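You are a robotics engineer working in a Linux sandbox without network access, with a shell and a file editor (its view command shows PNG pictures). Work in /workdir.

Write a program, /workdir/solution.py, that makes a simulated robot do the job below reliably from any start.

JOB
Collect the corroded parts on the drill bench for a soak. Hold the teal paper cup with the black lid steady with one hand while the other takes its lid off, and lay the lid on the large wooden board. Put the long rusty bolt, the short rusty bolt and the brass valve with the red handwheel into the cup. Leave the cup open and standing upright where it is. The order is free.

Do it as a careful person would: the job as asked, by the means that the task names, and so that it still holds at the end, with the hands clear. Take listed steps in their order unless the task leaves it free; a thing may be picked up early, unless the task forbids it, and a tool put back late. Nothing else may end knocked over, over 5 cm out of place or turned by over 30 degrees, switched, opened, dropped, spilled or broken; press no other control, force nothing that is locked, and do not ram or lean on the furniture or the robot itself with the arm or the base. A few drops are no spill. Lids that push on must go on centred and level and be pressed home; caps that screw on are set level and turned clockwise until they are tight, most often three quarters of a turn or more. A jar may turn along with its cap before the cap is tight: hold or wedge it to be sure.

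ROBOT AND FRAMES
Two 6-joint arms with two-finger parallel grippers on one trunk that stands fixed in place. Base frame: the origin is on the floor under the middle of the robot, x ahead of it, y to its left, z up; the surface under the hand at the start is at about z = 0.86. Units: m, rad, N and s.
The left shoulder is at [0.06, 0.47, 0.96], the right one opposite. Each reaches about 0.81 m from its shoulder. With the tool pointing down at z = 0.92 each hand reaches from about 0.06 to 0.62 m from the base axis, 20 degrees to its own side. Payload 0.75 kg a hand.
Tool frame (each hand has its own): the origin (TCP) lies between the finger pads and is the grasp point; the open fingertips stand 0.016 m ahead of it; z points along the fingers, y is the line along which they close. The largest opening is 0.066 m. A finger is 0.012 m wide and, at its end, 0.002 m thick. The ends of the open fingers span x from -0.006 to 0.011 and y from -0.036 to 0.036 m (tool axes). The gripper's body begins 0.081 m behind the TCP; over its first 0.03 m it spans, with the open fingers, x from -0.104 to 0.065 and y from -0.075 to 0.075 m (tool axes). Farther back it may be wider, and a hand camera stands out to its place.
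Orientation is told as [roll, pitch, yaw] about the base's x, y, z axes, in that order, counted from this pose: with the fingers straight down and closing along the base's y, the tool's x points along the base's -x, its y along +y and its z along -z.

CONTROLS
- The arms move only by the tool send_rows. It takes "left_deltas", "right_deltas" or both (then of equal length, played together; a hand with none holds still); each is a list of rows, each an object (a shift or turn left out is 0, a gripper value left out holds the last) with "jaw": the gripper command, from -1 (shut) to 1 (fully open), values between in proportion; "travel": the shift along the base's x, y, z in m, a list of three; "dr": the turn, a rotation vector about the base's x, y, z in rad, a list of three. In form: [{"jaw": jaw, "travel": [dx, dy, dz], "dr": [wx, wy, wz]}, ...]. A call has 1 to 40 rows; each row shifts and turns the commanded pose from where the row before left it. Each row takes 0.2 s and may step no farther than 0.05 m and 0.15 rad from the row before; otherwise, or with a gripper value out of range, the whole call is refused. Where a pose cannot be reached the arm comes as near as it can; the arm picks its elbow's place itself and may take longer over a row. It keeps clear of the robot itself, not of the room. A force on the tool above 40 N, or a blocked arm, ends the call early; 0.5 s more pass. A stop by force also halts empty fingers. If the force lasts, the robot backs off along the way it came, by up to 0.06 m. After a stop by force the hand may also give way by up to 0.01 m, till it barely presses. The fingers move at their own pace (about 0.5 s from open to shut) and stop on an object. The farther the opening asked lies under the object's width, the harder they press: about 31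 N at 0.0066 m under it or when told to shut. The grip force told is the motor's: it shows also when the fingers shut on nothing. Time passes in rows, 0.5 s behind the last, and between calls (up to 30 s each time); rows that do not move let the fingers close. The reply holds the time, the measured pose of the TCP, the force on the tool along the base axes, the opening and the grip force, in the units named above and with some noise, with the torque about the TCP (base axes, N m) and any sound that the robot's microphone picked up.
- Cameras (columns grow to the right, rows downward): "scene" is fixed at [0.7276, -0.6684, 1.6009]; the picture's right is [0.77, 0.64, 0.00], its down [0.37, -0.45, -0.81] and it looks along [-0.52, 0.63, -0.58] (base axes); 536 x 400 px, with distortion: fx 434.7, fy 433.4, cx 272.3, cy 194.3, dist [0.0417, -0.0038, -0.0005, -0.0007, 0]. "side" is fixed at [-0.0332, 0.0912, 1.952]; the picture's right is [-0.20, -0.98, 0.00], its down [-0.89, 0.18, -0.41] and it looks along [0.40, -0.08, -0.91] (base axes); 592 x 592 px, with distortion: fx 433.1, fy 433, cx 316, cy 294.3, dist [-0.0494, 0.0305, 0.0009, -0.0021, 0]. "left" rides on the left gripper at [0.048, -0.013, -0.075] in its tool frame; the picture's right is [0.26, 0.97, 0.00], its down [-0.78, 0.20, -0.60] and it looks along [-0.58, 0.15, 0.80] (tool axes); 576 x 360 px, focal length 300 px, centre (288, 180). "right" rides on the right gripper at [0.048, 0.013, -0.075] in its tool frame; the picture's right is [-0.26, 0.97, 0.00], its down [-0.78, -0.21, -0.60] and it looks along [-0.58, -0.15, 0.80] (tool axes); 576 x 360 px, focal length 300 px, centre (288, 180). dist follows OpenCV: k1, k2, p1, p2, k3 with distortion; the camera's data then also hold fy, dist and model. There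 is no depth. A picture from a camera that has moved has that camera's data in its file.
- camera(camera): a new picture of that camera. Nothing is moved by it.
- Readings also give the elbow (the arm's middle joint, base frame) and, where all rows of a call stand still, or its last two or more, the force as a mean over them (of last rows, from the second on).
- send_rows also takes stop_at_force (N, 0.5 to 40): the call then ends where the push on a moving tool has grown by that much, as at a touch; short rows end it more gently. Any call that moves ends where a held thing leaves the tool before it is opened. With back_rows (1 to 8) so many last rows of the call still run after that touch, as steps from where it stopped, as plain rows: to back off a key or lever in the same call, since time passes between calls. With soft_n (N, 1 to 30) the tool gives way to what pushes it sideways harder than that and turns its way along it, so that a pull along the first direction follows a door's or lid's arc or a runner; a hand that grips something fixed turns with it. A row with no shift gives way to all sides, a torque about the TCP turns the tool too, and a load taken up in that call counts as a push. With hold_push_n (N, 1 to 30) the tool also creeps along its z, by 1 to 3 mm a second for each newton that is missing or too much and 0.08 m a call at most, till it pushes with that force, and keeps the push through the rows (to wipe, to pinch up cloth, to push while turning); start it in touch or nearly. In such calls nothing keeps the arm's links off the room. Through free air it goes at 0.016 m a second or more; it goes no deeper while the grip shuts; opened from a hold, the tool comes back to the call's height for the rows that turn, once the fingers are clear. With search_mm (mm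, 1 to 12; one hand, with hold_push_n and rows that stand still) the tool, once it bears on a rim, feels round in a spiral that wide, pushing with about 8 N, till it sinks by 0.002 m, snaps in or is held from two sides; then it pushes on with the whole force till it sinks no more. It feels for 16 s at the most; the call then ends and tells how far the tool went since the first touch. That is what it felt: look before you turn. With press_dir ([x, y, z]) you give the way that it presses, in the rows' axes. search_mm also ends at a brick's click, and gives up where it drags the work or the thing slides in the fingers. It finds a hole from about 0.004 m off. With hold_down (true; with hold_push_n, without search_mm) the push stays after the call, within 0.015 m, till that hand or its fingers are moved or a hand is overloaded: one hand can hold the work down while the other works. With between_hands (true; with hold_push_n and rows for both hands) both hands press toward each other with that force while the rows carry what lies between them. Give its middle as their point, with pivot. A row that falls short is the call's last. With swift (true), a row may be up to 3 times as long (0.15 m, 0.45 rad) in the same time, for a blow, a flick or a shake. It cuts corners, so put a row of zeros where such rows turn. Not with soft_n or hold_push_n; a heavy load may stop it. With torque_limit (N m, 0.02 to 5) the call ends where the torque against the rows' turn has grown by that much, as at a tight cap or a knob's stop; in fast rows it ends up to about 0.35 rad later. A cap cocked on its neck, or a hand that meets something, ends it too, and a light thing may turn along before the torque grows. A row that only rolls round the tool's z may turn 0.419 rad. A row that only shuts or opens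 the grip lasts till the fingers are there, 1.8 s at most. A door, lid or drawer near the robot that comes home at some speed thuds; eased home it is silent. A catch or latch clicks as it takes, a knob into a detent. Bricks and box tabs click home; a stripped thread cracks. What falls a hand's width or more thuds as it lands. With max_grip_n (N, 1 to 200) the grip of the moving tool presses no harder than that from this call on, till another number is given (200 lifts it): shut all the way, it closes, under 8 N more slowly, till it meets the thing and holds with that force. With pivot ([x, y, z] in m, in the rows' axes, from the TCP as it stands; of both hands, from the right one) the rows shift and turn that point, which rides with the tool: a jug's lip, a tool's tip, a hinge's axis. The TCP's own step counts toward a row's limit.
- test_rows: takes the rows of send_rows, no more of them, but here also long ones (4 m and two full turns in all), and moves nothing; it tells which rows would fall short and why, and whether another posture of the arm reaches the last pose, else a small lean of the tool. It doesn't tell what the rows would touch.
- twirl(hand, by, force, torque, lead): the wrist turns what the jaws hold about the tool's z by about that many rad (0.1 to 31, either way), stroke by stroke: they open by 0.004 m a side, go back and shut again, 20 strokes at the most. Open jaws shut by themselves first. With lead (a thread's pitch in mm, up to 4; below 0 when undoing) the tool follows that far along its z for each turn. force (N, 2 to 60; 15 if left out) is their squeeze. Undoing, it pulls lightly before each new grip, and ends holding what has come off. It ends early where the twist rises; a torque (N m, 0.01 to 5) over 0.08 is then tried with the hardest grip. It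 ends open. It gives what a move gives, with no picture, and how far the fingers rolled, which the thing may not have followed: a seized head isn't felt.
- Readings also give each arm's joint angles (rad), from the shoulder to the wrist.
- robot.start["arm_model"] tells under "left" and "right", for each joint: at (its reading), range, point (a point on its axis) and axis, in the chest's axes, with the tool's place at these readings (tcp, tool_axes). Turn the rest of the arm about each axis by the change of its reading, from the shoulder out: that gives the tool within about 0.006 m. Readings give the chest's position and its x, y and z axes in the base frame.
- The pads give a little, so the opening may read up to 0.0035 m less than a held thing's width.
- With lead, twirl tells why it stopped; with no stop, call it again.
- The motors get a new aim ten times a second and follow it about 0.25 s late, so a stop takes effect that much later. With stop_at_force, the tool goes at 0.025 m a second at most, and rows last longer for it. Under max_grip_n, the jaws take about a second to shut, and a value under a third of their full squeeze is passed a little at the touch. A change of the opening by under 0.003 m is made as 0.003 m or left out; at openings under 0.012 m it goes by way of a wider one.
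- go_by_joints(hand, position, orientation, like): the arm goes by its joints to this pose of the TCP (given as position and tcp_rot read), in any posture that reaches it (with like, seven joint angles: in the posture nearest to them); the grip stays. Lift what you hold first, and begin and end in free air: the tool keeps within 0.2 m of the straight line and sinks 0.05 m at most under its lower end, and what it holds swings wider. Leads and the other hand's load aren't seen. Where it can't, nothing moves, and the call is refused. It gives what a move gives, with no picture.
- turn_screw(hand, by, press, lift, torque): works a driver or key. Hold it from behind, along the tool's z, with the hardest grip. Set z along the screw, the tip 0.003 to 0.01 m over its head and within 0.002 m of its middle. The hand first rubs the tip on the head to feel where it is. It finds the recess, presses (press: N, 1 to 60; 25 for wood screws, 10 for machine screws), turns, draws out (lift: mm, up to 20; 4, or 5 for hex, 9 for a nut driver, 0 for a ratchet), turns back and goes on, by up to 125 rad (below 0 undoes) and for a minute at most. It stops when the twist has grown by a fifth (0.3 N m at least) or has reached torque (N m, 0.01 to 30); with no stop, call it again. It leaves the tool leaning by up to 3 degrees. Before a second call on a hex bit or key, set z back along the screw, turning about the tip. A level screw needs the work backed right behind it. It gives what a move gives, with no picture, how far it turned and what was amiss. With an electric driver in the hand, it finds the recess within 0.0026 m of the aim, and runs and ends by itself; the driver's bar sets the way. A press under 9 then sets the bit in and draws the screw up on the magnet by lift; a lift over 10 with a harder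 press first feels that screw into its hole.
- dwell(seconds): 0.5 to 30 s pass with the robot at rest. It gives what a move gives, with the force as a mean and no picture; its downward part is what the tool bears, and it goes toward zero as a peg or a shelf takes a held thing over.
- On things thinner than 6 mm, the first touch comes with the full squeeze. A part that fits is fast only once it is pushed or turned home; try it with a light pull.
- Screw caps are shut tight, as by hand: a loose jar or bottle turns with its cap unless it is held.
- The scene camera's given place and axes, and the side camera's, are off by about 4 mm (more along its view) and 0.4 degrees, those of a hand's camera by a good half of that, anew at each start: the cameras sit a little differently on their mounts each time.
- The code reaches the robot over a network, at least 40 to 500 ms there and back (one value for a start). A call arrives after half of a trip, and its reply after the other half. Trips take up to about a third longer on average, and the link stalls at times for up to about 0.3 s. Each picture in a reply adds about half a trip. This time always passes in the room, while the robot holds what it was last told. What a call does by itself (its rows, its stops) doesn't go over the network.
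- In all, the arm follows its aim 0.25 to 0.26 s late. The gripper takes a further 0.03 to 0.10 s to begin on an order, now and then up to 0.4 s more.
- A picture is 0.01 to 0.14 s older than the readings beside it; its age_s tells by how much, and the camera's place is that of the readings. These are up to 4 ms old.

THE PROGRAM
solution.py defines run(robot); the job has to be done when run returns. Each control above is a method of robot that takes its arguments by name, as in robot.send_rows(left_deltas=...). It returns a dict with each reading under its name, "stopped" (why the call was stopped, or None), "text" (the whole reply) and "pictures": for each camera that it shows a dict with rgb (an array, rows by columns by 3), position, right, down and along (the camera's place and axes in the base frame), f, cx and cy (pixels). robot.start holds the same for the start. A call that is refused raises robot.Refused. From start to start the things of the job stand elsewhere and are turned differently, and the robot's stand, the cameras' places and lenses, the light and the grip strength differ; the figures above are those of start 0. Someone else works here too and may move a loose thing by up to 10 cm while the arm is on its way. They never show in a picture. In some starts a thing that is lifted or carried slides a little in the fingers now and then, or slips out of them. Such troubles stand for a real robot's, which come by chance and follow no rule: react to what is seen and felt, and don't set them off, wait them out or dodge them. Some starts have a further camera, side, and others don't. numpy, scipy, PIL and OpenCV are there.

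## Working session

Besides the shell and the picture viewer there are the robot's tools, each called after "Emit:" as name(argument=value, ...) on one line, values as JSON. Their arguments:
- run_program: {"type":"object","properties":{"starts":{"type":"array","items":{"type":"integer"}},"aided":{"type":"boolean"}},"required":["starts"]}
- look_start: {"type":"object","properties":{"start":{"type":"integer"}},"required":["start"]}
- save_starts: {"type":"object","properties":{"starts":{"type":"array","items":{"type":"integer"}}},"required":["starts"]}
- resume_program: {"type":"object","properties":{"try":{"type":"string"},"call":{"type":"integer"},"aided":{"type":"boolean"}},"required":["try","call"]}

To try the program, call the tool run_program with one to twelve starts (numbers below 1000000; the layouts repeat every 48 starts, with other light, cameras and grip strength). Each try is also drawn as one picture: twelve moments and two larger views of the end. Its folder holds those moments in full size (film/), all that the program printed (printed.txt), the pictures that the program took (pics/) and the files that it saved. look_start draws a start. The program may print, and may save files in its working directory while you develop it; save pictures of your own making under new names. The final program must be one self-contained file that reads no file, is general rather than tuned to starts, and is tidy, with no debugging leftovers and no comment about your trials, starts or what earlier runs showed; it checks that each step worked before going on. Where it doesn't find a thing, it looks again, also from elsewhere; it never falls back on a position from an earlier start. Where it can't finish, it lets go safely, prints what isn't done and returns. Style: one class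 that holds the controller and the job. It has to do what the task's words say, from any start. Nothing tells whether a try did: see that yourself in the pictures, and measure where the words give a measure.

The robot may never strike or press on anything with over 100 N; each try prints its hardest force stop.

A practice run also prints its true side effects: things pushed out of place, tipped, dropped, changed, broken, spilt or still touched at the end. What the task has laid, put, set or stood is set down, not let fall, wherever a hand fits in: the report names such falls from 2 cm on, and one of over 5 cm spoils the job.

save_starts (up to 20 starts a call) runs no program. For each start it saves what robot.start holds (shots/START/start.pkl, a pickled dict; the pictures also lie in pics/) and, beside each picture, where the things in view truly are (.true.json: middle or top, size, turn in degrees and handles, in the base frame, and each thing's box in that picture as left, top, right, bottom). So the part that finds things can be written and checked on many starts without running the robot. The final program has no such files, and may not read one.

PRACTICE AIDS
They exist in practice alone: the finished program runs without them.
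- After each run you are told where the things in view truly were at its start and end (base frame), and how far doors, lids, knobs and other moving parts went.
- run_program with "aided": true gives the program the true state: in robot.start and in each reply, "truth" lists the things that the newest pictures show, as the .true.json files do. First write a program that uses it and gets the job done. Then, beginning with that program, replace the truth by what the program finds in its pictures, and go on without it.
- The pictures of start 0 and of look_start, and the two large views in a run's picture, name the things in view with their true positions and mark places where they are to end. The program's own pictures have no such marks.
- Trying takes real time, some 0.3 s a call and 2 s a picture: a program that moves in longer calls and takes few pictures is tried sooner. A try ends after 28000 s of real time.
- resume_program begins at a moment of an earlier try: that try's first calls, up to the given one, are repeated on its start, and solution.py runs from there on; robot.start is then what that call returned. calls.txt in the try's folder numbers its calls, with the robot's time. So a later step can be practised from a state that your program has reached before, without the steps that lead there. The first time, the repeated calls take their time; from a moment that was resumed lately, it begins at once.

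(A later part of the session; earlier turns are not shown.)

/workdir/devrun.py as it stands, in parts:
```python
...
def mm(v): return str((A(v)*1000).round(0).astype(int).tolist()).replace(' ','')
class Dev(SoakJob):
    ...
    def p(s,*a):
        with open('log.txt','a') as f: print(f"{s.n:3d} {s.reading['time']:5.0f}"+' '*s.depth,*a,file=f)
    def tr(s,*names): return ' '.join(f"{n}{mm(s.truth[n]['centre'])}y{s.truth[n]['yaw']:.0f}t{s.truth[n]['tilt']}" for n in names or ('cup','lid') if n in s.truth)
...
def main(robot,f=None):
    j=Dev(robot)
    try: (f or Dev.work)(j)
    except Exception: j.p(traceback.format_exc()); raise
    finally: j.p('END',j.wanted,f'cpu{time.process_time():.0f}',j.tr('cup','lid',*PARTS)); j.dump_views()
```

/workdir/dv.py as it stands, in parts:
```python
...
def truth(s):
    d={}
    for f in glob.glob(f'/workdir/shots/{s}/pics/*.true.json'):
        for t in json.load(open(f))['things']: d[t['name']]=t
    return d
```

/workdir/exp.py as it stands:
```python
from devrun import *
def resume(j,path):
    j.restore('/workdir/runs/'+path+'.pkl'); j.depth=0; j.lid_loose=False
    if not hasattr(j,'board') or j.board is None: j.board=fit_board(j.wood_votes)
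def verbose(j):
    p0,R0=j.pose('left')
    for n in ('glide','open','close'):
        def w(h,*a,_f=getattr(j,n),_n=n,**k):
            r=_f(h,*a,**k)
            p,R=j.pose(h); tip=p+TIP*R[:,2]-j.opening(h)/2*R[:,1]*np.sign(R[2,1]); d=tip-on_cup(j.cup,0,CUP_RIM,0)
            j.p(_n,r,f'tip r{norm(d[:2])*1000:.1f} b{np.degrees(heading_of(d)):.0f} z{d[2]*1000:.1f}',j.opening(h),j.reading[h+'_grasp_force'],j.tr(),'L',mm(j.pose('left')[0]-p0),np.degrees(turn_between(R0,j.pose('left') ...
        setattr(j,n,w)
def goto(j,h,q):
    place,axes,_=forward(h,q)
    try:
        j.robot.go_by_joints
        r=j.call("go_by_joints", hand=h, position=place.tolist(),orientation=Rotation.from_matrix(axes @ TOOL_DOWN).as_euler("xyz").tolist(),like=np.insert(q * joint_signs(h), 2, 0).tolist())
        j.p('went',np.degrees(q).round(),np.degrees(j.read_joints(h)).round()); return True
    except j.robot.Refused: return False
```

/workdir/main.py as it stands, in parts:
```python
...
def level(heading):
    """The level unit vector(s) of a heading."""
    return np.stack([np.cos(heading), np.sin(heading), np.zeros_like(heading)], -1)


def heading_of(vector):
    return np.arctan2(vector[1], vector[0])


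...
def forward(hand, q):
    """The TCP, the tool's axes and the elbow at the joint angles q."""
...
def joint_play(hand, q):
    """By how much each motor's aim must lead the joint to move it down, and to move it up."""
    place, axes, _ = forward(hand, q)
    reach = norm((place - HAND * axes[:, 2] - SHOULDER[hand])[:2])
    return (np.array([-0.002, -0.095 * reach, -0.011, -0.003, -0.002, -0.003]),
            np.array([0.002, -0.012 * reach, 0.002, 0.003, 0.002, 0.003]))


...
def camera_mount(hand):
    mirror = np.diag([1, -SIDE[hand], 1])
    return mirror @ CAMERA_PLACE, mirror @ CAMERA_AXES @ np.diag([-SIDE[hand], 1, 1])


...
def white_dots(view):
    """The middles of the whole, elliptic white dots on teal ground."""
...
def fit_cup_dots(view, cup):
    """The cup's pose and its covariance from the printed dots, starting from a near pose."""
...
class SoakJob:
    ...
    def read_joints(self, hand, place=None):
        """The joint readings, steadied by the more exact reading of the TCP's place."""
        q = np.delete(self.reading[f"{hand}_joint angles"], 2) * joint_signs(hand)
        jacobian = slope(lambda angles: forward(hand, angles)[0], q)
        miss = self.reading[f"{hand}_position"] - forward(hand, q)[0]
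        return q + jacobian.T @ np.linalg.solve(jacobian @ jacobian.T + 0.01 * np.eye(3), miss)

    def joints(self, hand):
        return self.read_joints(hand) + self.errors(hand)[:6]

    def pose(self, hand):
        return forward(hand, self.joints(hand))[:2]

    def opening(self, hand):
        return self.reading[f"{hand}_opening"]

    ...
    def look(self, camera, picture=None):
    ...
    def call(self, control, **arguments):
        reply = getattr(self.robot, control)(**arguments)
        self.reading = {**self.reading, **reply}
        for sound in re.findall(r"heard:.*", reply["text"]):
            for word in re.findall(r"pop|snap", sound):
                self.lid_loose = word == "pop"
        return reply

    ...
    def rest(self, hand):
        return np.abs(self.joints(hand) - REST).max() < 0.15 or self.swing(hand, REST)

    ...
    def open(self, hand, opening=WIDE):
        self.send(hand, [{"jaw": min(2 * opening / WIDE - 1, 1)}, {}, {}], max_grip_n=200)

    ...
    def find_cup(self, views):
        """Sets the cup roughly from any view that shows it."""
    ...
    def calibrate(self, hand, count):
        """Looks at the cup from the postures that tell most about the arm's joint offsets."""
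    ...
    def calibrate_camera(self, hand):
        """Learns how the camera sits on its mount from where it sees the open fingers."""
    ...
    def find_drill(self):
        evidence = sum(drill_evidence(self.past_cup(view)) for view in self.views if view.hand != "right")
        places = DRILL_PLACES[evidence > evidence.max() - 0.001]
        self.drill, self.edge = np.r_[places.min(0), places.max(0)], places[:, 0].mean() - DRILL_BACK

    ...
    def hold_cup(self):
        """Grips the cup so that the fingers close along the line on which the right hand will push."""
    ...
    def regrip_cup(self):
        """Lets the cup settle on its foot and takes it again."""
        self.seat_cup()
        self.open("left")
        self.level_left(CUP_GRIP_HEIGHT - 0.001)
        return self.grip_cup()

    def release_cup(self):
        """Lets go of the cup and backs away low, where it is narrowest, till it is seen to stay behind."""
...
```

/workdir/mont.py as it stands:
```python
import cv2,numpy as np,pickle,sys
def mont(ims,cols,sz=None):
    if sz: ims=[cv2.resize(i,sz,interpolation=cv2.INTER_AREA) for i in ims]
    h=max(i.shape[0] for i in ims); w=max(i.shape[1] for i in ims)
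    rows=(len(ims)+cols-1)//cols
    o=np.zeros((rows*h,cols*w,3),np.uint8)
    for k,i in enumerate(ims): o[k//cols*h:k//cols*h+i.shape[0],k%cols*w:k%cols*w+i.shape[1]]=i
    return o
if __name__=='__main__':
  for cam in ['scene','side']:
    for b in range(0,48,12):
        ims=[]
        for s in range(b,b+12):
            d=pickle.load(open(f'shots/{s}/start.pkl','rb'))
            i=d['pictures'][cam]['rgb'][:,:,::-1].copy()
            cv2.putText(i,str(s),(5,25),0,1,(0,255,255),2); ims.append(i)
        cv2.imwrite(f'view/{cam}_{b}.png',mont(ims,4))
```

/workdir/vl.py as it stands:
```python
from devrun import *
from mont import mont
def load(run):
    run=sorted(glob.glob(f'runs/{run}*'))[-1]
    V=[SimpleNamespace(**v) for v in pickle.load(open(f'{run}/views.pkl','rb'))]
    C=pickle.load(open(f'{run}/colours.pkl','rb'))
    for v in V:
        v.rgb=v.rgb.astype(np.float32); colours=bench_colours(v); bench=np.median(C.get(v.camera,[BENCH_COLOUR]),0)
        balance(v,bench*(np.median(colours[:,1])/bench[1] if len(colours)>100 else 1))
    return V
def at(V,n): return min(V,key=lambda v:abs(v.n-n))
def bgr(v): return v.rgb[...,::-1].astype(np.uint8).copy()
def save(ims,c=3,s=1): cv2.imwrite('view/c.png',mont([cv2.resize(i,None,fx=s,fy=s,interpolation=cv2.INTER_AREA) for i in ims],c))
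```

View /workdir/view/c.png

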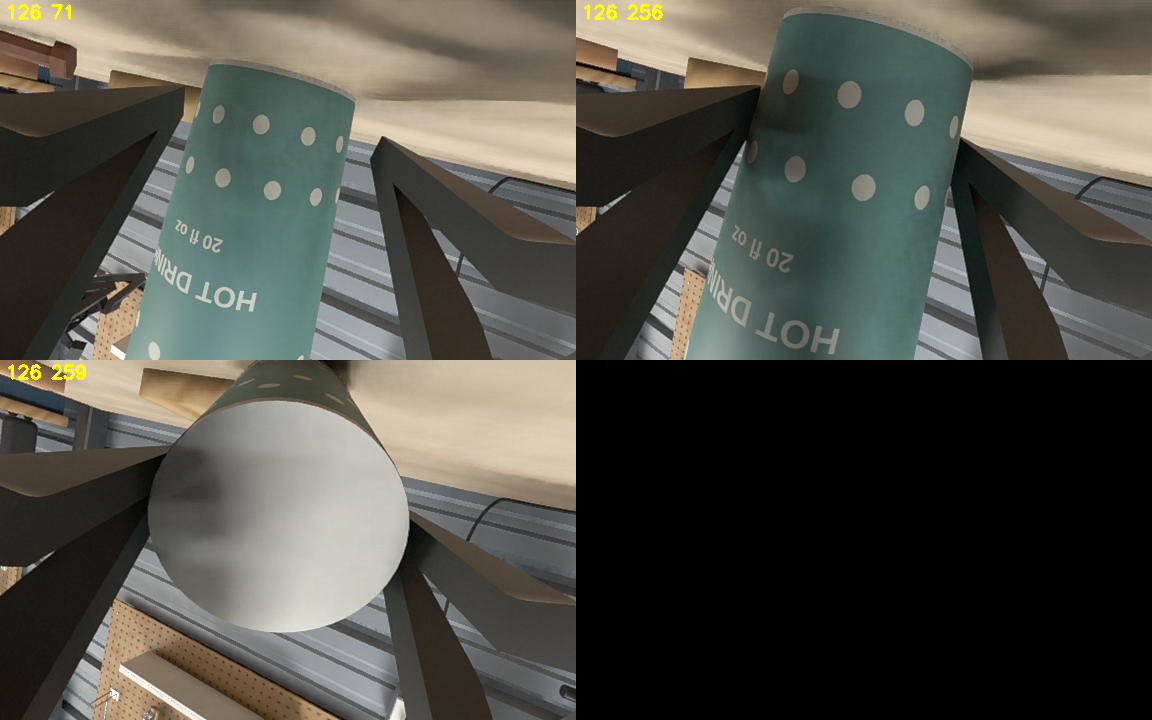

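```bash
cd /workdir && cat src/b_vision.py | sed -n 1,235p
```

```text
# ------------------------------------------------------------------------------------ pictures

def make_view(picture):
    left, _, right = np.linalg.svd(np.array([picture["right"], picture["down"], picture["along"]], float).T)
    rgb = np.asarray(picture["rgb"], np.float32)
    lens = [[picture["f"], 0, picture["cx"] - 0.5], [0, picture.get("fy", picture["f"]), picture["cy"] - 0.5], [0, 0, 1]]
    return SimpleNamespace(rgb=rgb, place=np.array(picture["position"], float), axes=left @ right,
                           lens=np.array(lens, float), dist=np.array(picture.get("dist", np.zeros(5)), float),
                           hidden=np.zeros(rgb.shape[:2], np.uint8), hand=None, read_q=None, squash=0 * UP, edge=0.0)


def project(view, points):
    local = (points - view.place) @ view.axes
    x, y = np.moveaxis(local[..., :2] / np.maximum(local[..., 2:], 1e-3), -1, 0)
    k1, k2, p1, p2, k3 = view.dist
    r = np.minimum(x * x + y * y, 2.0)
    gain = 1 + r * (k1 + r * (k2 + r * k3))
    bent = np.stack([x * gain + 2 * p1 * x * y + p2 * (r + 2 * x * x),
                     y * gain + 2 * p2 * x * y + p1 * (r + 2 * y * y)], -1)
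    return np.clip(bent * np.diag(view.lens)[:2] + view.lens[:2, 2], -5000, 5000)


def in_picture(view, point):
    pixel = project(view, point)
    return (point - view.place) @ view.axes[:, 2] > 0.05 and np.all((pixel > 0) & (pixel < view.hidden.shape[::-1]))


def rays(view, pixels):
    flat = cv2.undistortPoints(np.array(pixels, float).reshape(-1, 1, 2), view.lens, view.dist)[:, 0]
    return unit(np.c_[flat, np.ones(len(flat))] @ view.axes.T)


def at_height(view, pixels, height):
    """Where the rays of these pixels meet a level plane."""
    along = rays(view, pixels)
    return view.place + along * (height - view.place[2]) / along[:, 2:]


def sample(image, pixels, outside=0.0):
    return map_coordinates(image, [pixels[..., 1], pixels[..., 0]], order=1, cval=outside, output=np.float32)


def paint_hull(mask, pixels):
    cv2.fillConvexPoly(mask, cv2.convexHull(np.round(pixels).astype(np.int32).reshape(-1, 2)), 1)
    return mask


def paint_arm(view, balls):
    """Marks what an arm hides in a view."""
    balls = balls[(balls[:, :3] - view.place) @ view.axes[:, 2] > 0.03]
    sizes = (balls[:, 3] + 0.018) * view.lens[0, 0] / ((balls[:, :3] - view.place) @ view.axes[:, 2])
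    for middle, size in zip(project(view, balls[:, :3]), sizes):
        cv2.circle(view.hidden, (int(middle[0]), int(middle[1])), int(size), 1, -1)


def grown(mask, pixels):
    return cv2.dilate(mask.astype(np.uint8), np.ones((2 * pixels + 1,) * 2, np.uint8)) > 0


def finger_edge_shifts(view):
    """How far each end of the four finger edges lies from its nominal place (px; nan if unclear)."""
    brightness = view.rgb.max(2)[:, ::-SIDE[view.hand]] + 25
    along, across = np.linspace(0, 1, 30), np.arange(-22, 22.1, 0.25)
    shifts = np.full((len(FINGER_EDGES), 2), np.nan)
    for i, (first, last, side) in enumerate(FINGER_EDGES):
        line = np.linspace(first[:2], last[:2], len(along))
        outward = side * unit(line[-1] - line[0]) @ [[0, 1], [-1, 0]]
        profile = sample(brightness, line[:, None] + across[:, None] * outward, 255)
        rise = profile[:, 8:] / profile[:, :-8]
        clear = rise.max(1) > 1.65
        if clear.sum() < 20:
            continue
        near = np.abs(np.arange(len(across) - 1) - rise.argmax(1)[:, None] - 4) < 12
        weight = np.maximum(np.diff(profile), 0) ** 2 * near + 1e-9
        found = weight @ (across[:-1] + 0.125) / weight.sum(1)
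        fit = np.polyfit(along[clear], found[clear], 1)
        if np.std((found - np.polyval(fit, along))[clear]) < 0.4:
            shifts[i] = np.polyval(fit, [0, 1])
    return shifts.ravel()


def finger_edge_slopes(hand, focal=300.0):
    """How those shifts follow the camera's shift and turn on its mount."""
    rows = []
    for first, last, side in FINGER_EDGES:
        outward = side * unit(np.subtract(last, first)[:2]) @ [[0, 1], [-1, 0]]
        for column, row, y in (first, last):
            ray = np.array([(column - 287.5) / focal, (row - 179.5) / focal, 1])
            depth = (y - CAMERA_PLACE[1]) / (CAMERA_AXES @ ray)[1]
            mirror = [-SIDE[hand], 1, 1]
            by_shift = -focal / depth * np.append(outward, -outward @ ray[:2]) * mirror
            rows.append(np.r_[by_shift, np.cross(ray * depth * mirror, by_shift)])
    return np.array(rows)


def bench_colours(view):
    """The colours of the well lit parts of the bench top in a view."""
    pixels = project(view, MAP[27:150:3, 25:350:3].reshape(-1, 3))
    colours = np.stack([sample(channel, pixels) for channel in cv2.split(view.rgb)], -1)
    colours = colours[(sample(view.hidden, pixels, 1) < 0.5) & (colours[:, 0] > 1.02 * colours[:, 2] + 5)]
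    return colours[colours[:, 1] > 0.65 * np.percentile(colours[:, 1], 85)] if len(colours) else colours


def balance(view, bench):
    """Adds masks of colours to a view; they go by log ratios to the bench's colour."""
    red, light, blue = cv2.split(np.log(cv2.GaussianBlur(view.rgb, (0, 0), 0.7) / np.float32(bench) + 0.02))
    red, blue = red - light, blue - light
    warmth, hue = red - blue, red + blue
    view.light, view.red, view.blue = light, red, blue
    view.teal = (red < -0.24) & (blue < -0.5 * red + 0.03) & (blue > -0.2)
    view.bench = (warmth < 0.15) & (light > -0.7) & ((warmth > -0.17) | (light > -0.1)) & ~view.teal
    view.wood = (warmth > 0.17) & (hue < 0.2) & ~view.teal
    view.cold = (warmth < -0.18) & ~view.teal
    view.grey = (warmth < 0.05) & ~view.bench & ~view.teal
    view.brown = (warmth > 0.12) & (hue > 0.03) & (red < 0.5)
    view.rust = view.brown & (light < -0.45)
    view.brass = (warmth > 0.1) & (light < -0.35) & (hue < 0.03) & ~view.teal
    view.wheel = (red > 0.45) & (hue > 0.4)


def cup_guesses(view):
    """Upright cups that would explain the teal patches on the bench, the largest first."""
    _, _, stats, middles = cv2.connectedComponentsWithStats(view.teal.astype(np.uint8))
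    guesses = []
    for i in 1 + np.argsort(-stats[1:, 4]):
        x, y, z = at_height(view, middles[i], CUP_FOOT + 0.07)[0]
        area = stats[i, 4] * (norm([x, y, z] - view.place) / view.lens[0, 0]) ** 2
        if 0.15 < x < 0.8 and abs(y) < 0.7 and 0.0006 < area < 0.03 and stats[i, 4] > 60:
            guesses.append(np.array([x, y, CUP_FOOT, 0, 0]))
    return guesses[:3]


def cup_outline(view, cup, count=40):
    """The teal wall's outline in a view: its pixels and their outward normals."""
    eye = np.linalg.solve(cup_frame(cup, view.squash), view.place - cup[:3])
    facing = heading_of(eye)
    half = np.arccos(min((CUP_RADIUS + CUP_FLARE * eye[2]) / norm(eye[:2]), 0.999))
    share, ones = (np.arange(count) + 0.5) / count, np.ones(count)
    angle = facing + half * np.r_[-ones, 0.9 * (2 * share - 1), ones, 0.85 * (1 - 2 * share)]
    height = CUP_WALL * np.r_[0.94 * share[::-1], 0 * ones, 0.94 * share, ones]
    pixels = project(view, on_cup(cup, angle, height, squash=view.squash))
    along = np.gradient(pixels.reshape(4, count, 2), axis=1).reshape(-1, 2)
    return pixels, unit(along) @ [[0, 1], [-1, 0]]


def teal_border(view, near):
    """The border of the teal patches in a region, as far as nothing in front of them cuts it."""
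    _, labels = cv2.connectedComponents(view.teal.astype(np.uint8))
    counts = np.bincount(labels[near & view.teal], minlength=2)
    if counts.max() < 40:
        return np.zeros((0, 2))
    patch = np.isin(labels, np.flatnonzero(counts > 0.08 * counts.max())).astype(np.uint8)
    border = np.vstack(cv2.findContours(patch, cv2.RETR_EXTERNAL, cv2.CHAIN_APPROX_NONE)[0])[:, 0]
    unsure = np.pad(view.hidden[3:-3, 3:-3], 3, constant_values=1) > 0
    dented = ~grown(paint_hull(np.zeros_like(patch), border) == 0, 2)
    green, mask = view.rgb[..., 1], patch.astype(np.float32)
    outer = cv2.blur(green * (1 - mask), (5, 5)) / (cv2.blur(1 - mask, (5, 5)) + 1e-6)
    inner = cv2.blur(green * mask, (7, 7)) / (cv2.blur(mask, (7, 7)) + 1e-6)
    border = border[~(unsure | dented & (outer > 0.85 * inner))[border[:, 1], border[:, 0]]]
    return border[::1 + len(border) // 300].astype(float)


def fit_cup_outline(view, guess, doubt):
    """The cup whose outline fits the teal border, and the share of the border that it explains."""
    near = grown(paint_hull(np.zeros_like(view.hidden), cup_outline(view, guess)[0]), 15)
    border = teal_border(view, near)
    if len(border) < 30:
        return None, 0.0
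    cup, stiffness = guess, np.diag(1 / np.square(doubt))
    for scale in np.geomspace(30, 0.8, 18):
        pixels, normals = cup_outline(view, cup)
        nearest = cKDTree(pixels).query(border)[1]
        miss = ((border - pixels[nearest]) * normals[nearest]).sum(1)
        jacobian = slope(lambda c: (cup_outline(view, c)[0] * normals).sum(1), cup)[nearest]
        weighted = jacobian.T * 0.1 / (scale + miss ** 2 / scale) ** 2
        cup = cup + np.linalg.solve(weighted @ jacobian + stiffness, weighted @ miss - stiffness @ (cup - guess))
    return cup, np.mean(np.abs(miss) < 1.5)


def white_dots(view):
    """The middles of the whole, elliptic white dots on teal ground."""
    teal = view.teal
    count, labels, stats, _ = cv2.connectedComponentsWithStats((~teal).astype(np.uint8), connectivity=4)
    dots = []
    for i in range(1, count):
        x, y, width, height, area = stats[i]
        if not 12 <= area <= 1500 or min(x, y, teal.shape[1] - x - width, teal.shape[0] - y - height) < 4:
            continue
        window = np.s_[y - 3:y + height + 3, x - 3:x + width + 3]
        blob, red = labels[window] == i, view.rgb[window][..., 0]
        dark, bright = np.median(red[grown(blob, 3) & teal[window]]), np.percentile(red[blob], 80)
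        if bright < 1.3 * dark + 5:
            continue
        m = cv2.moments(np.clip(2 * (red - dark) / (bright - dark) - 0.5, 0, 1) * grown(blob, 1))
        if m["m00"] > 5 and m["m00"] ** 2 > 0.9 * 4 * np.pi * np.sqrt(max(m["mu20"] * m["mu02"] - m["mu11"] ** 2, 0)):
            dots.append((x - 3 + m["m10"] / m["m00"], y - 3 + m["m01"] / m["m00"]))
    return np.array(dots).reshape(-1, 2)


def fit_cup_dots(view, cup):
    """The cup's pose and its covariance from the printed dots, starting from a near pose."""
    dots = white_dots(view)
    if len(dots) < 6:
        return None
    flattened = 1.0
    for _ in range(3):
        to_cup = np.linalg.inv(cup_frame(cup, flattened * view.squash)).T
        eye, along = (view.place - cup[:3]) @ to_cup, rays(view, dots) @ to_cup
        radius = DOT_RADIUS + DOT_FLARE * eye[2]
        a = norm(along[:, :2]) ** 2 - (DOT_FLARE * along[:, 2]) ** 2
        b = along[:, :2] @ eye[:2] - DOT_FLARE * along[:, 2] * radius
        c = eye[:2] @ eye[:2] - radius ** 2
        hits = eye + along * ((-b - np.sqrt(np.maximum(b * b - a * c, 0))) / a)[:, None]
        row = np.abs(hits[:, 2:] - DOT_ROWS).argmin(1)
        sure = np.abs(hits[:, 2] - DOT_ROWS[row]) < 0.005
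        phases = np.arange(0, 2 * np.pi, 0.02)
        match = np.exp(200 * (np.cos(heading_of(hits.T)[:, None] - DOT_ANGLES[row] - phases[:, None, None]) - 1))
        best = (match.max(2) @ sure).argmax()
        sure &= match[best].max(1) > 0.5
        if sure.sum() < 6:
            return None
        phase, angle, height = phases[best], DOT_ANGLES[row, match[best].argmax(1)][sure], DOT_ROWS[row[sure]]

        def misses(x, start=cup):
            points = on_cup(x[:5], angle + x[5], height, DOT_RADIUS + DOT_FLARE * height, x[6] * view.squash)
            return np.r_[(project(view, points) - dots[sure]).ravel(), (x[:5] - start) * [10, 10, 10, 3, 3], x[6] - 1]

        fit = least_squares(misses, np.r_[cup, phase, flattened], x_scale=[1e-3] * 3 + [1e-2] * 3 + [0.1],
                            loss="cauchy", f_scale=0.4)
        cup, flattened = fit.x[:5], fit.x[6]
    if np.sum(norm(fit.fun[:-6].reshape(-1, 2)) < 0.8) < max(6, 0.7 * sure.sum()):
        return None
    return cup, 0.09 * np.linalg.inv(fit.jac.T @ fit.jac + 1e-6 * np.eye(7))[:5, :5]
```

```bash
cd /workdir && cat > t60.py <<'EOF'
from vl import *
import sys
for run in sorted(glob.glob('runs/061*'))+sorted(glob.glob('runs/059*'))+sorted(glob.glob('runs/060*')):
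    V=load(run[5:])
    L=open(run+'/log.txt').read().split('\n')
    n=[int(l.split()[0]) for l in L if '<release_cup' in l and 'from '+l.split()[0]+' ' not in l]
    for m in n:
        for v in V:
            if v.hand=='left' and m-12<v.n<m:
                t=v.truth['cup']['centre']; 
                seat,sa=camera_mount('left'); axes=v.axes@sa.T; place=v.place-axes@seat
                best=None
                for back in (0,.005,.01,.015,.02,.025):
                  for dz in (0,-.004,.004):
                    g=np.r_[(place+(CUP_LEAD+back)*level(heading_of(axes[:,2])))[:2],CUP_FOOT+dz,0,0]
                    v.squash=0*UP
                    f=fit_cup_dots(v,g)
                    if f and (best is None or np.trace(f[1])<np.trace(best[1])): best=f
                if best is None: print(run[-3:],v.n,'no fit',mm(place),v.opening); continue
                c=best[0]; d=(c[:3]-place); h=heading_of(axes[:,2])
                print(run[-3:],v.n,'est z',mm(place[2]-TABLE),'tcp over bench',round(1000*(place[2]-c[2]+.0025),1),'lead',round(1000*d@level(h),1),'aside',round(1000*d@level(h+np.pi/2),1),'lean',np.degrees(c[3:]).round(1),'dip',np.degrees(np.arcsin(-axes[2,2])).round(1),'roll',np.degrees(axes[2,1]).round(1),v.opening,len(white_dots(v)))
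EOF
python t60.py
```

```text
126 256 est z 36 tcp over bench 35.5 lead 16.7 aside -2.3 lean [-0.1  0.1] dip 26.6 roll -1.0 0.066 6
127 245 est z 23 tcp over bench 22.7 lead 35.4 aside 0.7 lean [-0.2  0.1] dip 26.9 roll -0.6 0.0659 8
129 263 est z 32 tcp over bench 31.6 lead 31.5 aside 2.6 lean [-0.4  0.3] dip 25.9 roll -0.6 0.066 7
130 258 est z 22 tcp over bench 21.4 lead 35.8 aside -2.1 lean [-0.1  0.1] dip 27.1 roll -0.0 0.0659 7
134 237 est z 24 tcp over bench 23.4 lead 36.1 aside -1.2 lean [-0.3  0.1] dip 27.8 roll 0.4 0.066 8
136 323 est z 35 tcp over bench 35.8 lead 25.7 aside 0.8 lean [-0.   0.1] dip 25.4 roll 0.3 0.0659 8
137 253 est z 22 tcp over bench 21.7 lead 40.9 aside 0.6 lean [ 0.2 -0.1] dip 28.8 roll -0.4 0.066 7
138 326 est z 34 tcp over bench 32.9 lead 32.4 aside 3.8 lean [0. 0.] dip 25.6 roll -0.0 0.066 8
139 253 est z 21 tcp over bench 20.9 lead 35.4 aside -1.9 lean [0.1 0. ] dip 27.8 roll 0.5 0.0661 9
141 244 est z 34 tcp over bench 34.3 lead 30.8 aside 1.0 lean [ 0.4 -0.3] dip 26.5 roll 0.3 0.0661 7
111 258 est z 30 tcp over bench 29.8 lead 31.8 aside -0.8 lean [-0.6  0.3] dip 25.9 roll 0.7 0.0659 8
```

```bash
cd /workdir && cat > solution.py <<'EOF'
import sys; sys.path.insert(0,'/workdir')
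from exp import *
def f(j):
    resume(j,'061_start126/snap244'); j.aim['right']=j.read_joints('right'); j.watch=('cup',)
    f0=j.follow
    def st(tag):
        q=j.read_joints('left'); p,R=j.pose('left'); h=heading_of(R[:,2])
        j.p(tag,'z',round(1000*(p[2]-TABLE),1),'lead',round(1000*(j.cup[:3]-p)@level(h),1),'aside',round(1000*(j.cup[:3]-p)@level(h+np.pi/2),1),'q',(1000*q).round(),'aim-q',(1000*(j.aim['left']-q)).round(),'F',np.round(j.reading['left_contact_force']),j.opening('left'),j.tr('cup'))
    def fo(h,path,**k):
        r=f0(h,path,**k); st('follow'); return r
    j.follow=fo
    j.p('play',[(1000*x).round() for x in joint_play('left',j.joints('left'))])
    st('start'); j.open('left'); st('open'); j.release_cup()
def run(robot): main(robot,f)
EOF
```

```text
(no output)
```

Emit:
resume_program(try="061_start126", call=249, aided=true)

```text
start 126: the program ran to its end; ended at 448 s after 6 calls; force stops 0; side effects: none; picture: runs/062_start126/film.png
truly, at the start (base frame, m): paper coffee cup middle [0.386, 0.049, 0.941], turned -86.0 degrees; long rusty bolt middle [0.346, -0.126, 0.868], turned -134.0 degrees; short rusty bolt middle [0.272, -0.249, 0.868], turned -122.0 degrees; tarnished brass valve middle [0.283, -0.367, 0.888], turned -75.0 degrees; drill vise screw middle [0.403, 0.455, 1.07], turned to -0.0 degrees (shut 0.0, open 2520.0); drill vise jaw middle [0.48, 0.455, 1.069], slid to -0.0 (shut 0.0, open 0.028); drill press chuck middle [0.535, 0.455, 1.212], turned to 0.0 degrees (shut 0.0, open 360.0); drill press switch middle [0.47, 0.455, 1.331], turned to -0.0 degrees (shut 0.0, open 50.0); drill press table middle [0.54, 0.455, 1.041], slid to 0.06 (shut 0.0, open 0.08); drill press feed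 lever middle [0.57, 0.369, 1.33], turned to -0.0 degrees (shut 0.0, open 160.0); cup lid middle [0.386, 0.049, 1.032], turned -86.0 degrees; table crank middle [0.67, 0.383, 1.068], turned to -0.0 degrees (shut -2160.0, open 720.0)
truly, at the end (base frame, m): paper coffee cup middle [0.386, 0.048, 0.941], turned -86.0 degrees; long rusty bolt middle [0.4, 0.039, 0.92], turned 98.0 degrees; short rusty bolt middle [0.371, 0.042, 0.905], turned 80.0 degrees; tarnished brass valve middle [0.386, 0.051, 0.91], turned -99.0 degrees; spring clamp middle [0.246, -0.105, 0.711], turned 0.0 degrees; cup lid middle [0.559, -0.104, 0.898], turned -141.0 degrees; oak board middle [0.6, -0.1, 0.875], turned 0.0 degrees; drill vise screw middle [0.403, 0.455, 1.07], turned to -0.0 degrees (shut 0.0, open 2520.0); spring clamp middle [0.246, -0.23, 0.711], turned 0.0 degrees; drill vise jaw middle [0.48, 0.455, 1.069], slid to -0.0 (shut 0.0, open 0.028); pine block middle [0.5, -0.459, 0.875], turned 0.0 degrees; drill press table middle [0.54, 0.455, 1.041], slid to 0.06 (shut 0.0, open 0.08)
truly, parts that move: drill vise screw turns from 0 (shut) to 2520 (open) degrees: -0 at the start, -0 to -0 on the way, -0 at the end; drill vise jaw slides from 0 (shut) to 28 (open) mm: -0 at the start, -0 to -0 on the way, -0 at the end; drill press chuck turns from 0 (shut) to 360 (open) degrees: 0 at the start, 0 to 0 on the way, 0 at the end; drill press switch turns from 0 (shut) to 50 (open) degrees: -0 at the start, -0 to -0 on the way, -0 at the end; drill press table slides from 0 (shut) to 80 (open) mm: 60 at the start, 60 to 60 on the way, 60 at the end; drill press feed lever turns from 0 (shut) to 160 (open) degrees: -0 at the start, -0 to -0 on the way, -0 at the end;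 table crank turns from -2160 (shut) to 720 (open) degrees: -0 at the start, -0 to -0 on the way, -0 at the end; belt cover turns from 0 (shut) to 100 (open) degrees: -0 at the start, -0 to -0 on the way, -0 at the end
```

```bash
cd /workdir && cat $(ls -d runs/* | tail -1)/log.txt | cut -c1-230
```

```text
244   437 play [array([ -2., -34., -11.,  -3.,  -2.,  -3.]), array([ 2., -4.,  2.,  3.,  2.,  3.])]
244   437 start z 24.6 lead 15.5 aside -2.4 q [-1148.   407.  2063.  2105.   557. -2421.] aim-q [ -0.   4.   3. -10.  -8.   3.] F [ 2. -1.  7.] 0.0632 cup[387,48,941]y-86t0
245   439 open z 19.4 lead 17.6 aside -2.6 q [-1148.   411.  2065.  2091.   545. -2410.] aim-q [-0. -0.  1.  4.  4. -8.] F [-0. -0.  4.] 0.066 cup[386,48,941]y-86t0
247   442  follow z 16.4 lead 37.5 aside -2.5 q [-1179.   382.  2127.  2087.   569. -2443.] aim-q [ -4. -39.   6.   2.  12.  -8.] F [  7. -12.  -9.] 0.066 cup[386,48,941]y-86t0
248   442  sight left True False [379,47,941] [-0.1  0.1] cup[386,48,941]y-86t0
249   446  follow z 20.2 lead 77.9 aside -1.5 q [-1258.   307.  2249.  2044.   634. -2475.] aim-q [ -1. -40.   7.   7.   7. -13.] F [  6. -12.  -8.] 0.066 cup[386,48,941]y-86t0
250   448  follow z 71.1 lead 99.6 aside -4.1 q [-1299.   116.  2286.  1813.   607. -2229.] aim-q [ -5. -29.  -2.   1.   3.   2.] F [  4. -13.  -8.] 0.066 cup[386,48,941]y-86t0
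250   448 <release_cup() None from 245 cup[386,48,941]y-86t0
250   448 END ['short bolt'] cpu2 cup[386,48,941]y-86t0 lid[559,-104,898]y-141t0 valve[386,51,910]y-99t85 long bolt[400,39,920]y98t90 short bolt[371,42,905]y80t90
```

```bash
cd /workdir && for p in 126:256 127:245 129:263 130:258 134:237 136:323 137:253 138:326 139:253 141:244; do s=${p%:*}; n=${p#*:}; echo -n "$s: "; sed -n "$((n-9)),$((n+4))p" runs/061_start$s/calls.txt | awk '{printf "%s ", substr($4,1,4)}'; echo; grep -E "closed l|<regrip|<hold_cup" runs/061_start$s/log.txt | tail -3| cut -c1-100; done
```

```text
126: go_b go_b dwel send send send send send send came send send came go_b 
 78   135  <hold_cup() True from 56 cup[385,47,941]y-86t1 lid[385,48,1032]y-86t1
128   224  closed l [365,55,887] F [  3. -11.  -3.] op 0.0576 11.9 cup[385,48,941]y-86t0 lid[559,-10
132   229 <regrip_cup() True from 118 cup[385,46,941]y-87t0 lid[559,-103,898]y-142t0
127: send go_b go_b go_b go_b dwel send send send came send send came go_b 
 80   116  <hold_cup() True from 61 cup[366,164,941]y-69t0 lid[366,164,1032]y-69t0
127   186  closed l [359,173,889] F [ 3. -7. -2.] op 0.0581 13.0 cup[369,161,942]y-70t0 lid[600,-111
128   187 <regrip_cup() True from 117 cup[369,161,941]y-70t0 lid[600,-111,898]y-129t0
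129: go_b go_b go_b dwel send send send send send came send send came go_b 
 75   104  <hold_cup() True from 54 cup[465,123,941]y17t0 lid[465,123,1032]y17t0
126   177  closed l [449,127,888] F [10. -8. -1.] op 0.0575 13.8 cup[461,124,941]y17t0 lid[578,-198,
130   181 <regrip_cup() True from 117 cup[461,123,941]y17t0 lid[578,-198,898]y-49t0
130: send go_b go_b go_b go_b dwel send send send came send send came go_b 
 78   119  <hold_cup() True from 59 cup[355,180,941]y110t0 lid[355,180,1032]y110t0
125   196  closed l [349,188,888] F [ 5. -8. -6.] op 0.0578 12.5 cup[356,180,942]y108t0 lid[550,-52,
129   201 <regrip_cup() True from 118 cup[356,179,941]y108t0 lid[550,-52,898]y58t0
134: came go_b go_b go_b go_b dwel send send send came send send came go_b 
 76   111  <hold_cup() True from 58 cup[295,84,942]y-160t1 lid[295,85,1032]y-160t1
122   181  closed l [289,93,889] F [ 1. -4. -8.] op 0.0584 11.2 cup[297,84,943]y-160t1 lid[522,-67,8
123   182 <regrip_cup() True from 113 cup[297,85,942]y-160t1 lid[522,-67,898]y156t0
136: send dwel came send send dwel came send send came send send send go_b 
 76   110  <hold_cup() True from 54 cup[421,63,941]y-60t0 lid[421,64,1032]y-60t0
128   190  closed l [407,74,887] F [ 5. -6. -3.] op 0.058 12.0 cup[421,62,941]y-60t0 lid[600,-51,898
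132   194 <regrip_cup() True from 119 cup[422,62,941]y-60t0 lid[600,-51,898]y-50t0
137: send go_b go_b go_b go_b dwel send send send came send send came go_b 
 81   111  <hold_cup() True from 60 cup[383,167,941]y83t0 lid[383,167,1032]y83t0
126   182  closed l [365,174,888] F [-1. -1. -4.] op 0.058 11.7 cup[383,168,942]y82t1 lid[546,-259,8
129   185 <regrip_cup() True from 120 cup[383,167,941]y82t0 lid[546,-259,898]y3t0
138: came go_b go_b go_b go_b dwel send send send came send send came go_b 
 82   124  <hold_cup() True from 63 cup[359,126,941]y-52t0 lid[359,126,1032]y-52t0
131   200  closed l [345,128,886] F [0. 1. 4.] op 0.0577 12.1 cup[362,125,941]y-52t0 lid[566,-44,898
135   205 <regrip_cup() True from 121 cup[362,124,941]y-52t0 lid[566,-44,898]y-108t0
139: came go_b go_b go_b go_b dwel send send send came send send came go_b 
 79   135  <hold_cup() True from 59 cup[389,94,941]y-117t0 lid[389,94,1032]y-117t0
126   219  closed l [385,101,889] F [ 2. -0. -8.] op 0.058 11.1 cup[391,96,943]y-115t0 lid[608,-43,8
128   222 <regrip_cup() True from 118 cup[391,96,941]y-115t0 lid[608,-43,898]y-169t0
141: go_b go_b go_b dwel send send send send send came send send came go_b 
 77   133  <hold_cup() True from 58 cup[354,26,941]y-79t0 lid[354,26,1032]y-79t0
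119   207  closed l [347,38,888] F [ 2. -8. -3.] op 0.0584 11.7 cup[354,28,942]y-80t0 lid[544,-50,89
123   212 <regrip_cup() True from 113 cup[354,27,941]y-80t0 lid[544,-50,898]y-92t0
```

```bash
cd /workdir && cat >> exp.py <<'EOF'
def trace_left(j):
    f0=j.follow
    def st(tag):
        q=j.read_joints('left'); p,R=j.pose('left'); h=heading_of(R[:,2])
        j.p(tag,'z',round(1000*(p[2]-TABLE),1),'lead',round(1000*(j.cup[:3]-p)@level(h),1),'aside',round(1000*(j.cup[:3]-p)@level(h+np.pi/2),1),'q',(1000*q[:3]).round(),'aim-q',(1000*(j.aim['left']-q)).round(),'F',np.round(j.reading['left_contact_force']),j.opening('left'))
    def fo(h,path,**k):
        r=f0(h,path,**k)
        if h=='left' and j.pose(h)[0][2]<TABLE+.045: st(f'>{1000*(forward(h,path[-1])[0][2]-TABLE):.0f}')
        return r
    j.follow=fo; j.st=st
def quick(j):
    views=[j.look(c,j.reading['pictures'][c]) for c in j.cameras+list(SIDE)]
    j.find_drill(); j.find_cup(views); j.calibrate('left',4); j.calibrate_camera('left'); j.rest('left'); j.find_drill()
EOF
cat > solution.py <<'EOF'
import sys; sys.path.insert(0,'/workdir')
from exp import *
def f(j):
    quick(j); trace_left(j)
    for i in range(3):
        j.hold_cup(); j.regrip_cup(); j.st('held')
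        if i==0: j.p('play',[(1000*x).round() for x in joint_play('left',j.joints('left'))])
        j.call('dwell',seconds=20); j.st('dwelt'); j.release_cup()
def run(robot): main(robot,f)
EOF
```

```text
(no output)
```

Emit:
run_program(starts=[126,138], aided=true)

```text
start 126: the program ran to its end; ended at 273 s after 135 calls; force stops 0; side effects: none; picture: runs/063_start126/film.png
truly, at the start (base frame, m): paper coffee cup middle [0.386, 0.049, 0.941], turned -86.0 degrees; long rusty bolt middle [0.346, -0.126, 0.868], turned -134.0 degrees; short rusty bolt middle [0.272, -0.249, 0.868], turned -122.0 degrees; tarnished brass valve middle [0.283, -0.367, 0.888], turned -75.0 degrees; drill vise screw middle [0.403, 0.455, 1.07], turned to -0.0 degrees (shut 0.0, open 2520.0); drill vise jaw middle [0.48, 0.455, 1.069], slid to -0.0 (shut 0.0, open 0.028); drill press chuck middle [0.535, 0.455, 1.212], turned to 0.0 degrees (shut 0.0, open 360.0); drill press switch middle [0.47, 0.455, 1.331], turned to -0.0 degrees (shut 0.0, open 50.0); drill press table middle [0.54, 0.455, 1.041], slid to 0.06 (shut 0.0, open 0.08); drill press feed lever middle [0.57, 0.369, 1.33], turned to -0.0 degrees (shut 0.0, open 160.0); cup lid middle [0.386, 0.049, 1.032], turned -86.0 degrees; table crank middle [0.67, 0.383, 1.068], turned to -0.0 degrees (shut -2160.0, open 720.0)
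truly, at the end (base frame, m): paper coffee cup middle [0.399, 0.042, 0.941], turned -87.0 degrees; long rusty bolt middle [0.346, -0.126, 0.868], turned -134.0 degrees; short rusty bolt middle [0.272, -0.249, 0.868], turned -122.0 degrees; tarnished brass valve middle [0.283, -0.367, 0.888], turned -75.0 degrees; cup lid middle [0.399, 0.042, 1.032], turned -87.0 degrees; spring clamp middle [0.246, -0.105, 0.711], turned 0.0 degrees; oak board middle [0.6, -0.1, 0.875], turned 0.0 degrees; spring clamp middle [0.246, -0.23, 0.711], turned 0.0 degrees; drill vise screw middle [0.403, 0.455, 1.07], turned to -0.0 degrees (shut 0.0, open 2520.0); drill vise jaw middle [0.48, 0.455, 1.069], slid to -0.0 (shut 0.0, open 0.028); drill press table middle [0.54, 0.455, 1.041], slid to 0.06 (shut 0.0, open 0.08)
truly, parts that move: drill vise screw turns from 0 (shut) to 2520 (open) degrees: -0 at the start, -0 to -0 on the way, -0 at the end; drill vise jaw slides from 0 (shut) to 28 (open) mm: -0 at the start, -0 to -0 on the way, -0 at the end; drill press chuck turns from 0 (shut) to 360 (open) degrees: 0 at the start, 0 to 0 on the way, 0 at the end; drill press switch turns from 0 (shut) to 50 (open) degrees: -0 at the start, -0 to -0 on the way, -0 at the end; drill press table slides from 0 (shut) to 80 (open) mm: 60 at the start, 60 to 60 on the way, 60 at the end; drill press feed lever turns from 0 (shut) to 160 (open) degrees: -0 at the start, -0 to -0 on the way, -0 at the end; table crank turns from -2160 (shut) to 720 (open) degrees: -0 at the start, -0 to -0 on the way, -0 at the end; belt cover turns from 0 (shut) to 100 (open) degrees: -0 at the start, -0 to -0 on the way, -0 at the end

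start 138: the program ran to its end; ended at 242 s after 132 calls; force stops 0; side effects: none; picture: runs/063_start138/film.png
truly, at the start (base frame, m): paper coffee cup middle [0.357, 0.129, 0.941], turned -51.0 degrees; long rusty bolt middle [0.338, -0.207, 0.868], turned 5.0 degrees; short rusty bolt middle [0.498, -0.244, 0.868], turned 99.0 degrees; tarnished brass valve middle [0.262, -0.293, 0.888], turned -86.0 degrees; drill vise screw middle [0.403, 0.505, 1.07], turned to -0.0 degrees (shut 0.0, open 2520.0); drill vise jaw middle [0.48, 0.505, 1.069], slid to -0.0 (shut 0.0, open 0.028); drill press chuck middle [0.535, 0.505, 1.212], turned to 0.0 degrees (shut 0.0, open 360.0); drill press switch middle [0.47, 0.505, 1.331], turned to -0.0 degrees (shut 0.0, open 50.0); drill press table middle [0.54, 0.505, 1.041], slid to 0.06 (shut 0.0, open 0.08); drill press quill middle [0.535, 0.505, 1.303], slid to -0.0 (shut 0.0, open 0.07); drill press feed lever middle [0.57, 0.419, 1.33], turned to -0.0 degrees (shut 0.0, open 160.0); pine block middle [0.5, -0.466, 0.875], turned 0.0 degrees; cup lid middle [0.357, 0.129, 1.032], turned -51.0 degrees; table crank middle [0.67, 0.433, 1.068], turned to -0.0 degrees (shut -2160.0, open 720.0)
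truly, at the end (base frame, m): paper coffee cup middle [0.365, 0.125, 0.941], turned -54.0 degrees; long rusty bolt middle [0.338, -0.207, 0.868], turned 5.0 degrees; short rusty bolt middle [0.498, -0.244, 0.868], turned 99.0 degrees; tarnished brass valve middle [0.262, -0.293, 0.888], turned -86.0 degrees; cup lid middle [0.365, 0.125, 1.032], turned -54.0 degrees; spring clamp middle [0.246, -0.055, 0.711], turned 0.0 degrees; pine block middle [0.5, -0.466, 0.875], turned 0.0 degrees; drill vise screw middle [0.403, 0.505, 1.07], turned to -0.0 degrees (shut 0.0, open 2520.0); oak board middle [0.6, -0.05, 0.875], turned 0.0 degrees; drill vise jaw middle [0.48, 0.505, 1.069], slid to -0.0 (shut 0.0, open 0.028); spring clamp middle [0.246, -0.18, 0.711], turned 0.0 degrees; drill press table middle [0.54, 0.505, 1.041], slid to 0.06 (shut 0.0, open 0.08)
truly, parts that move: drill vise screw turns from 0 (shut) to 2520 (open) degrees: -0 at the start, -0 to -0 on the way, -0 at the end; drill vise jaw slides from 0 (shut) to 28 (open) mm: -0 at the start, -0 to -0 on the way, -0 at the end; drill press chuck turns from 0 (shut) to 360 (open) degrees: 0 at the start, 0 to 0 on the way, 0 at the end; drill press switch turns from 0 (shut) to 50 (open) degrees: -0 at the start, -0 to -0 on the way, -0 at the end; drill press table slides from 0 (shut) to 80 (open) mm: 60 at the start, 60 to 60 on the way, 60 at the end; drill press quill slides from 0 (shut) to 70 (open) mm: -0 at the start, -0 to -0 on the way, -0 at the end; drill press feed lever turns from 0 (shut) to 160 (open) degrees: -0 at the start, -0 to -0 on the way, -0 at the end; table crank turns from -2160 (shut) to 720 (open) degrees: -0 at the start, -0 to -0 on the way, -0 at the end
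```

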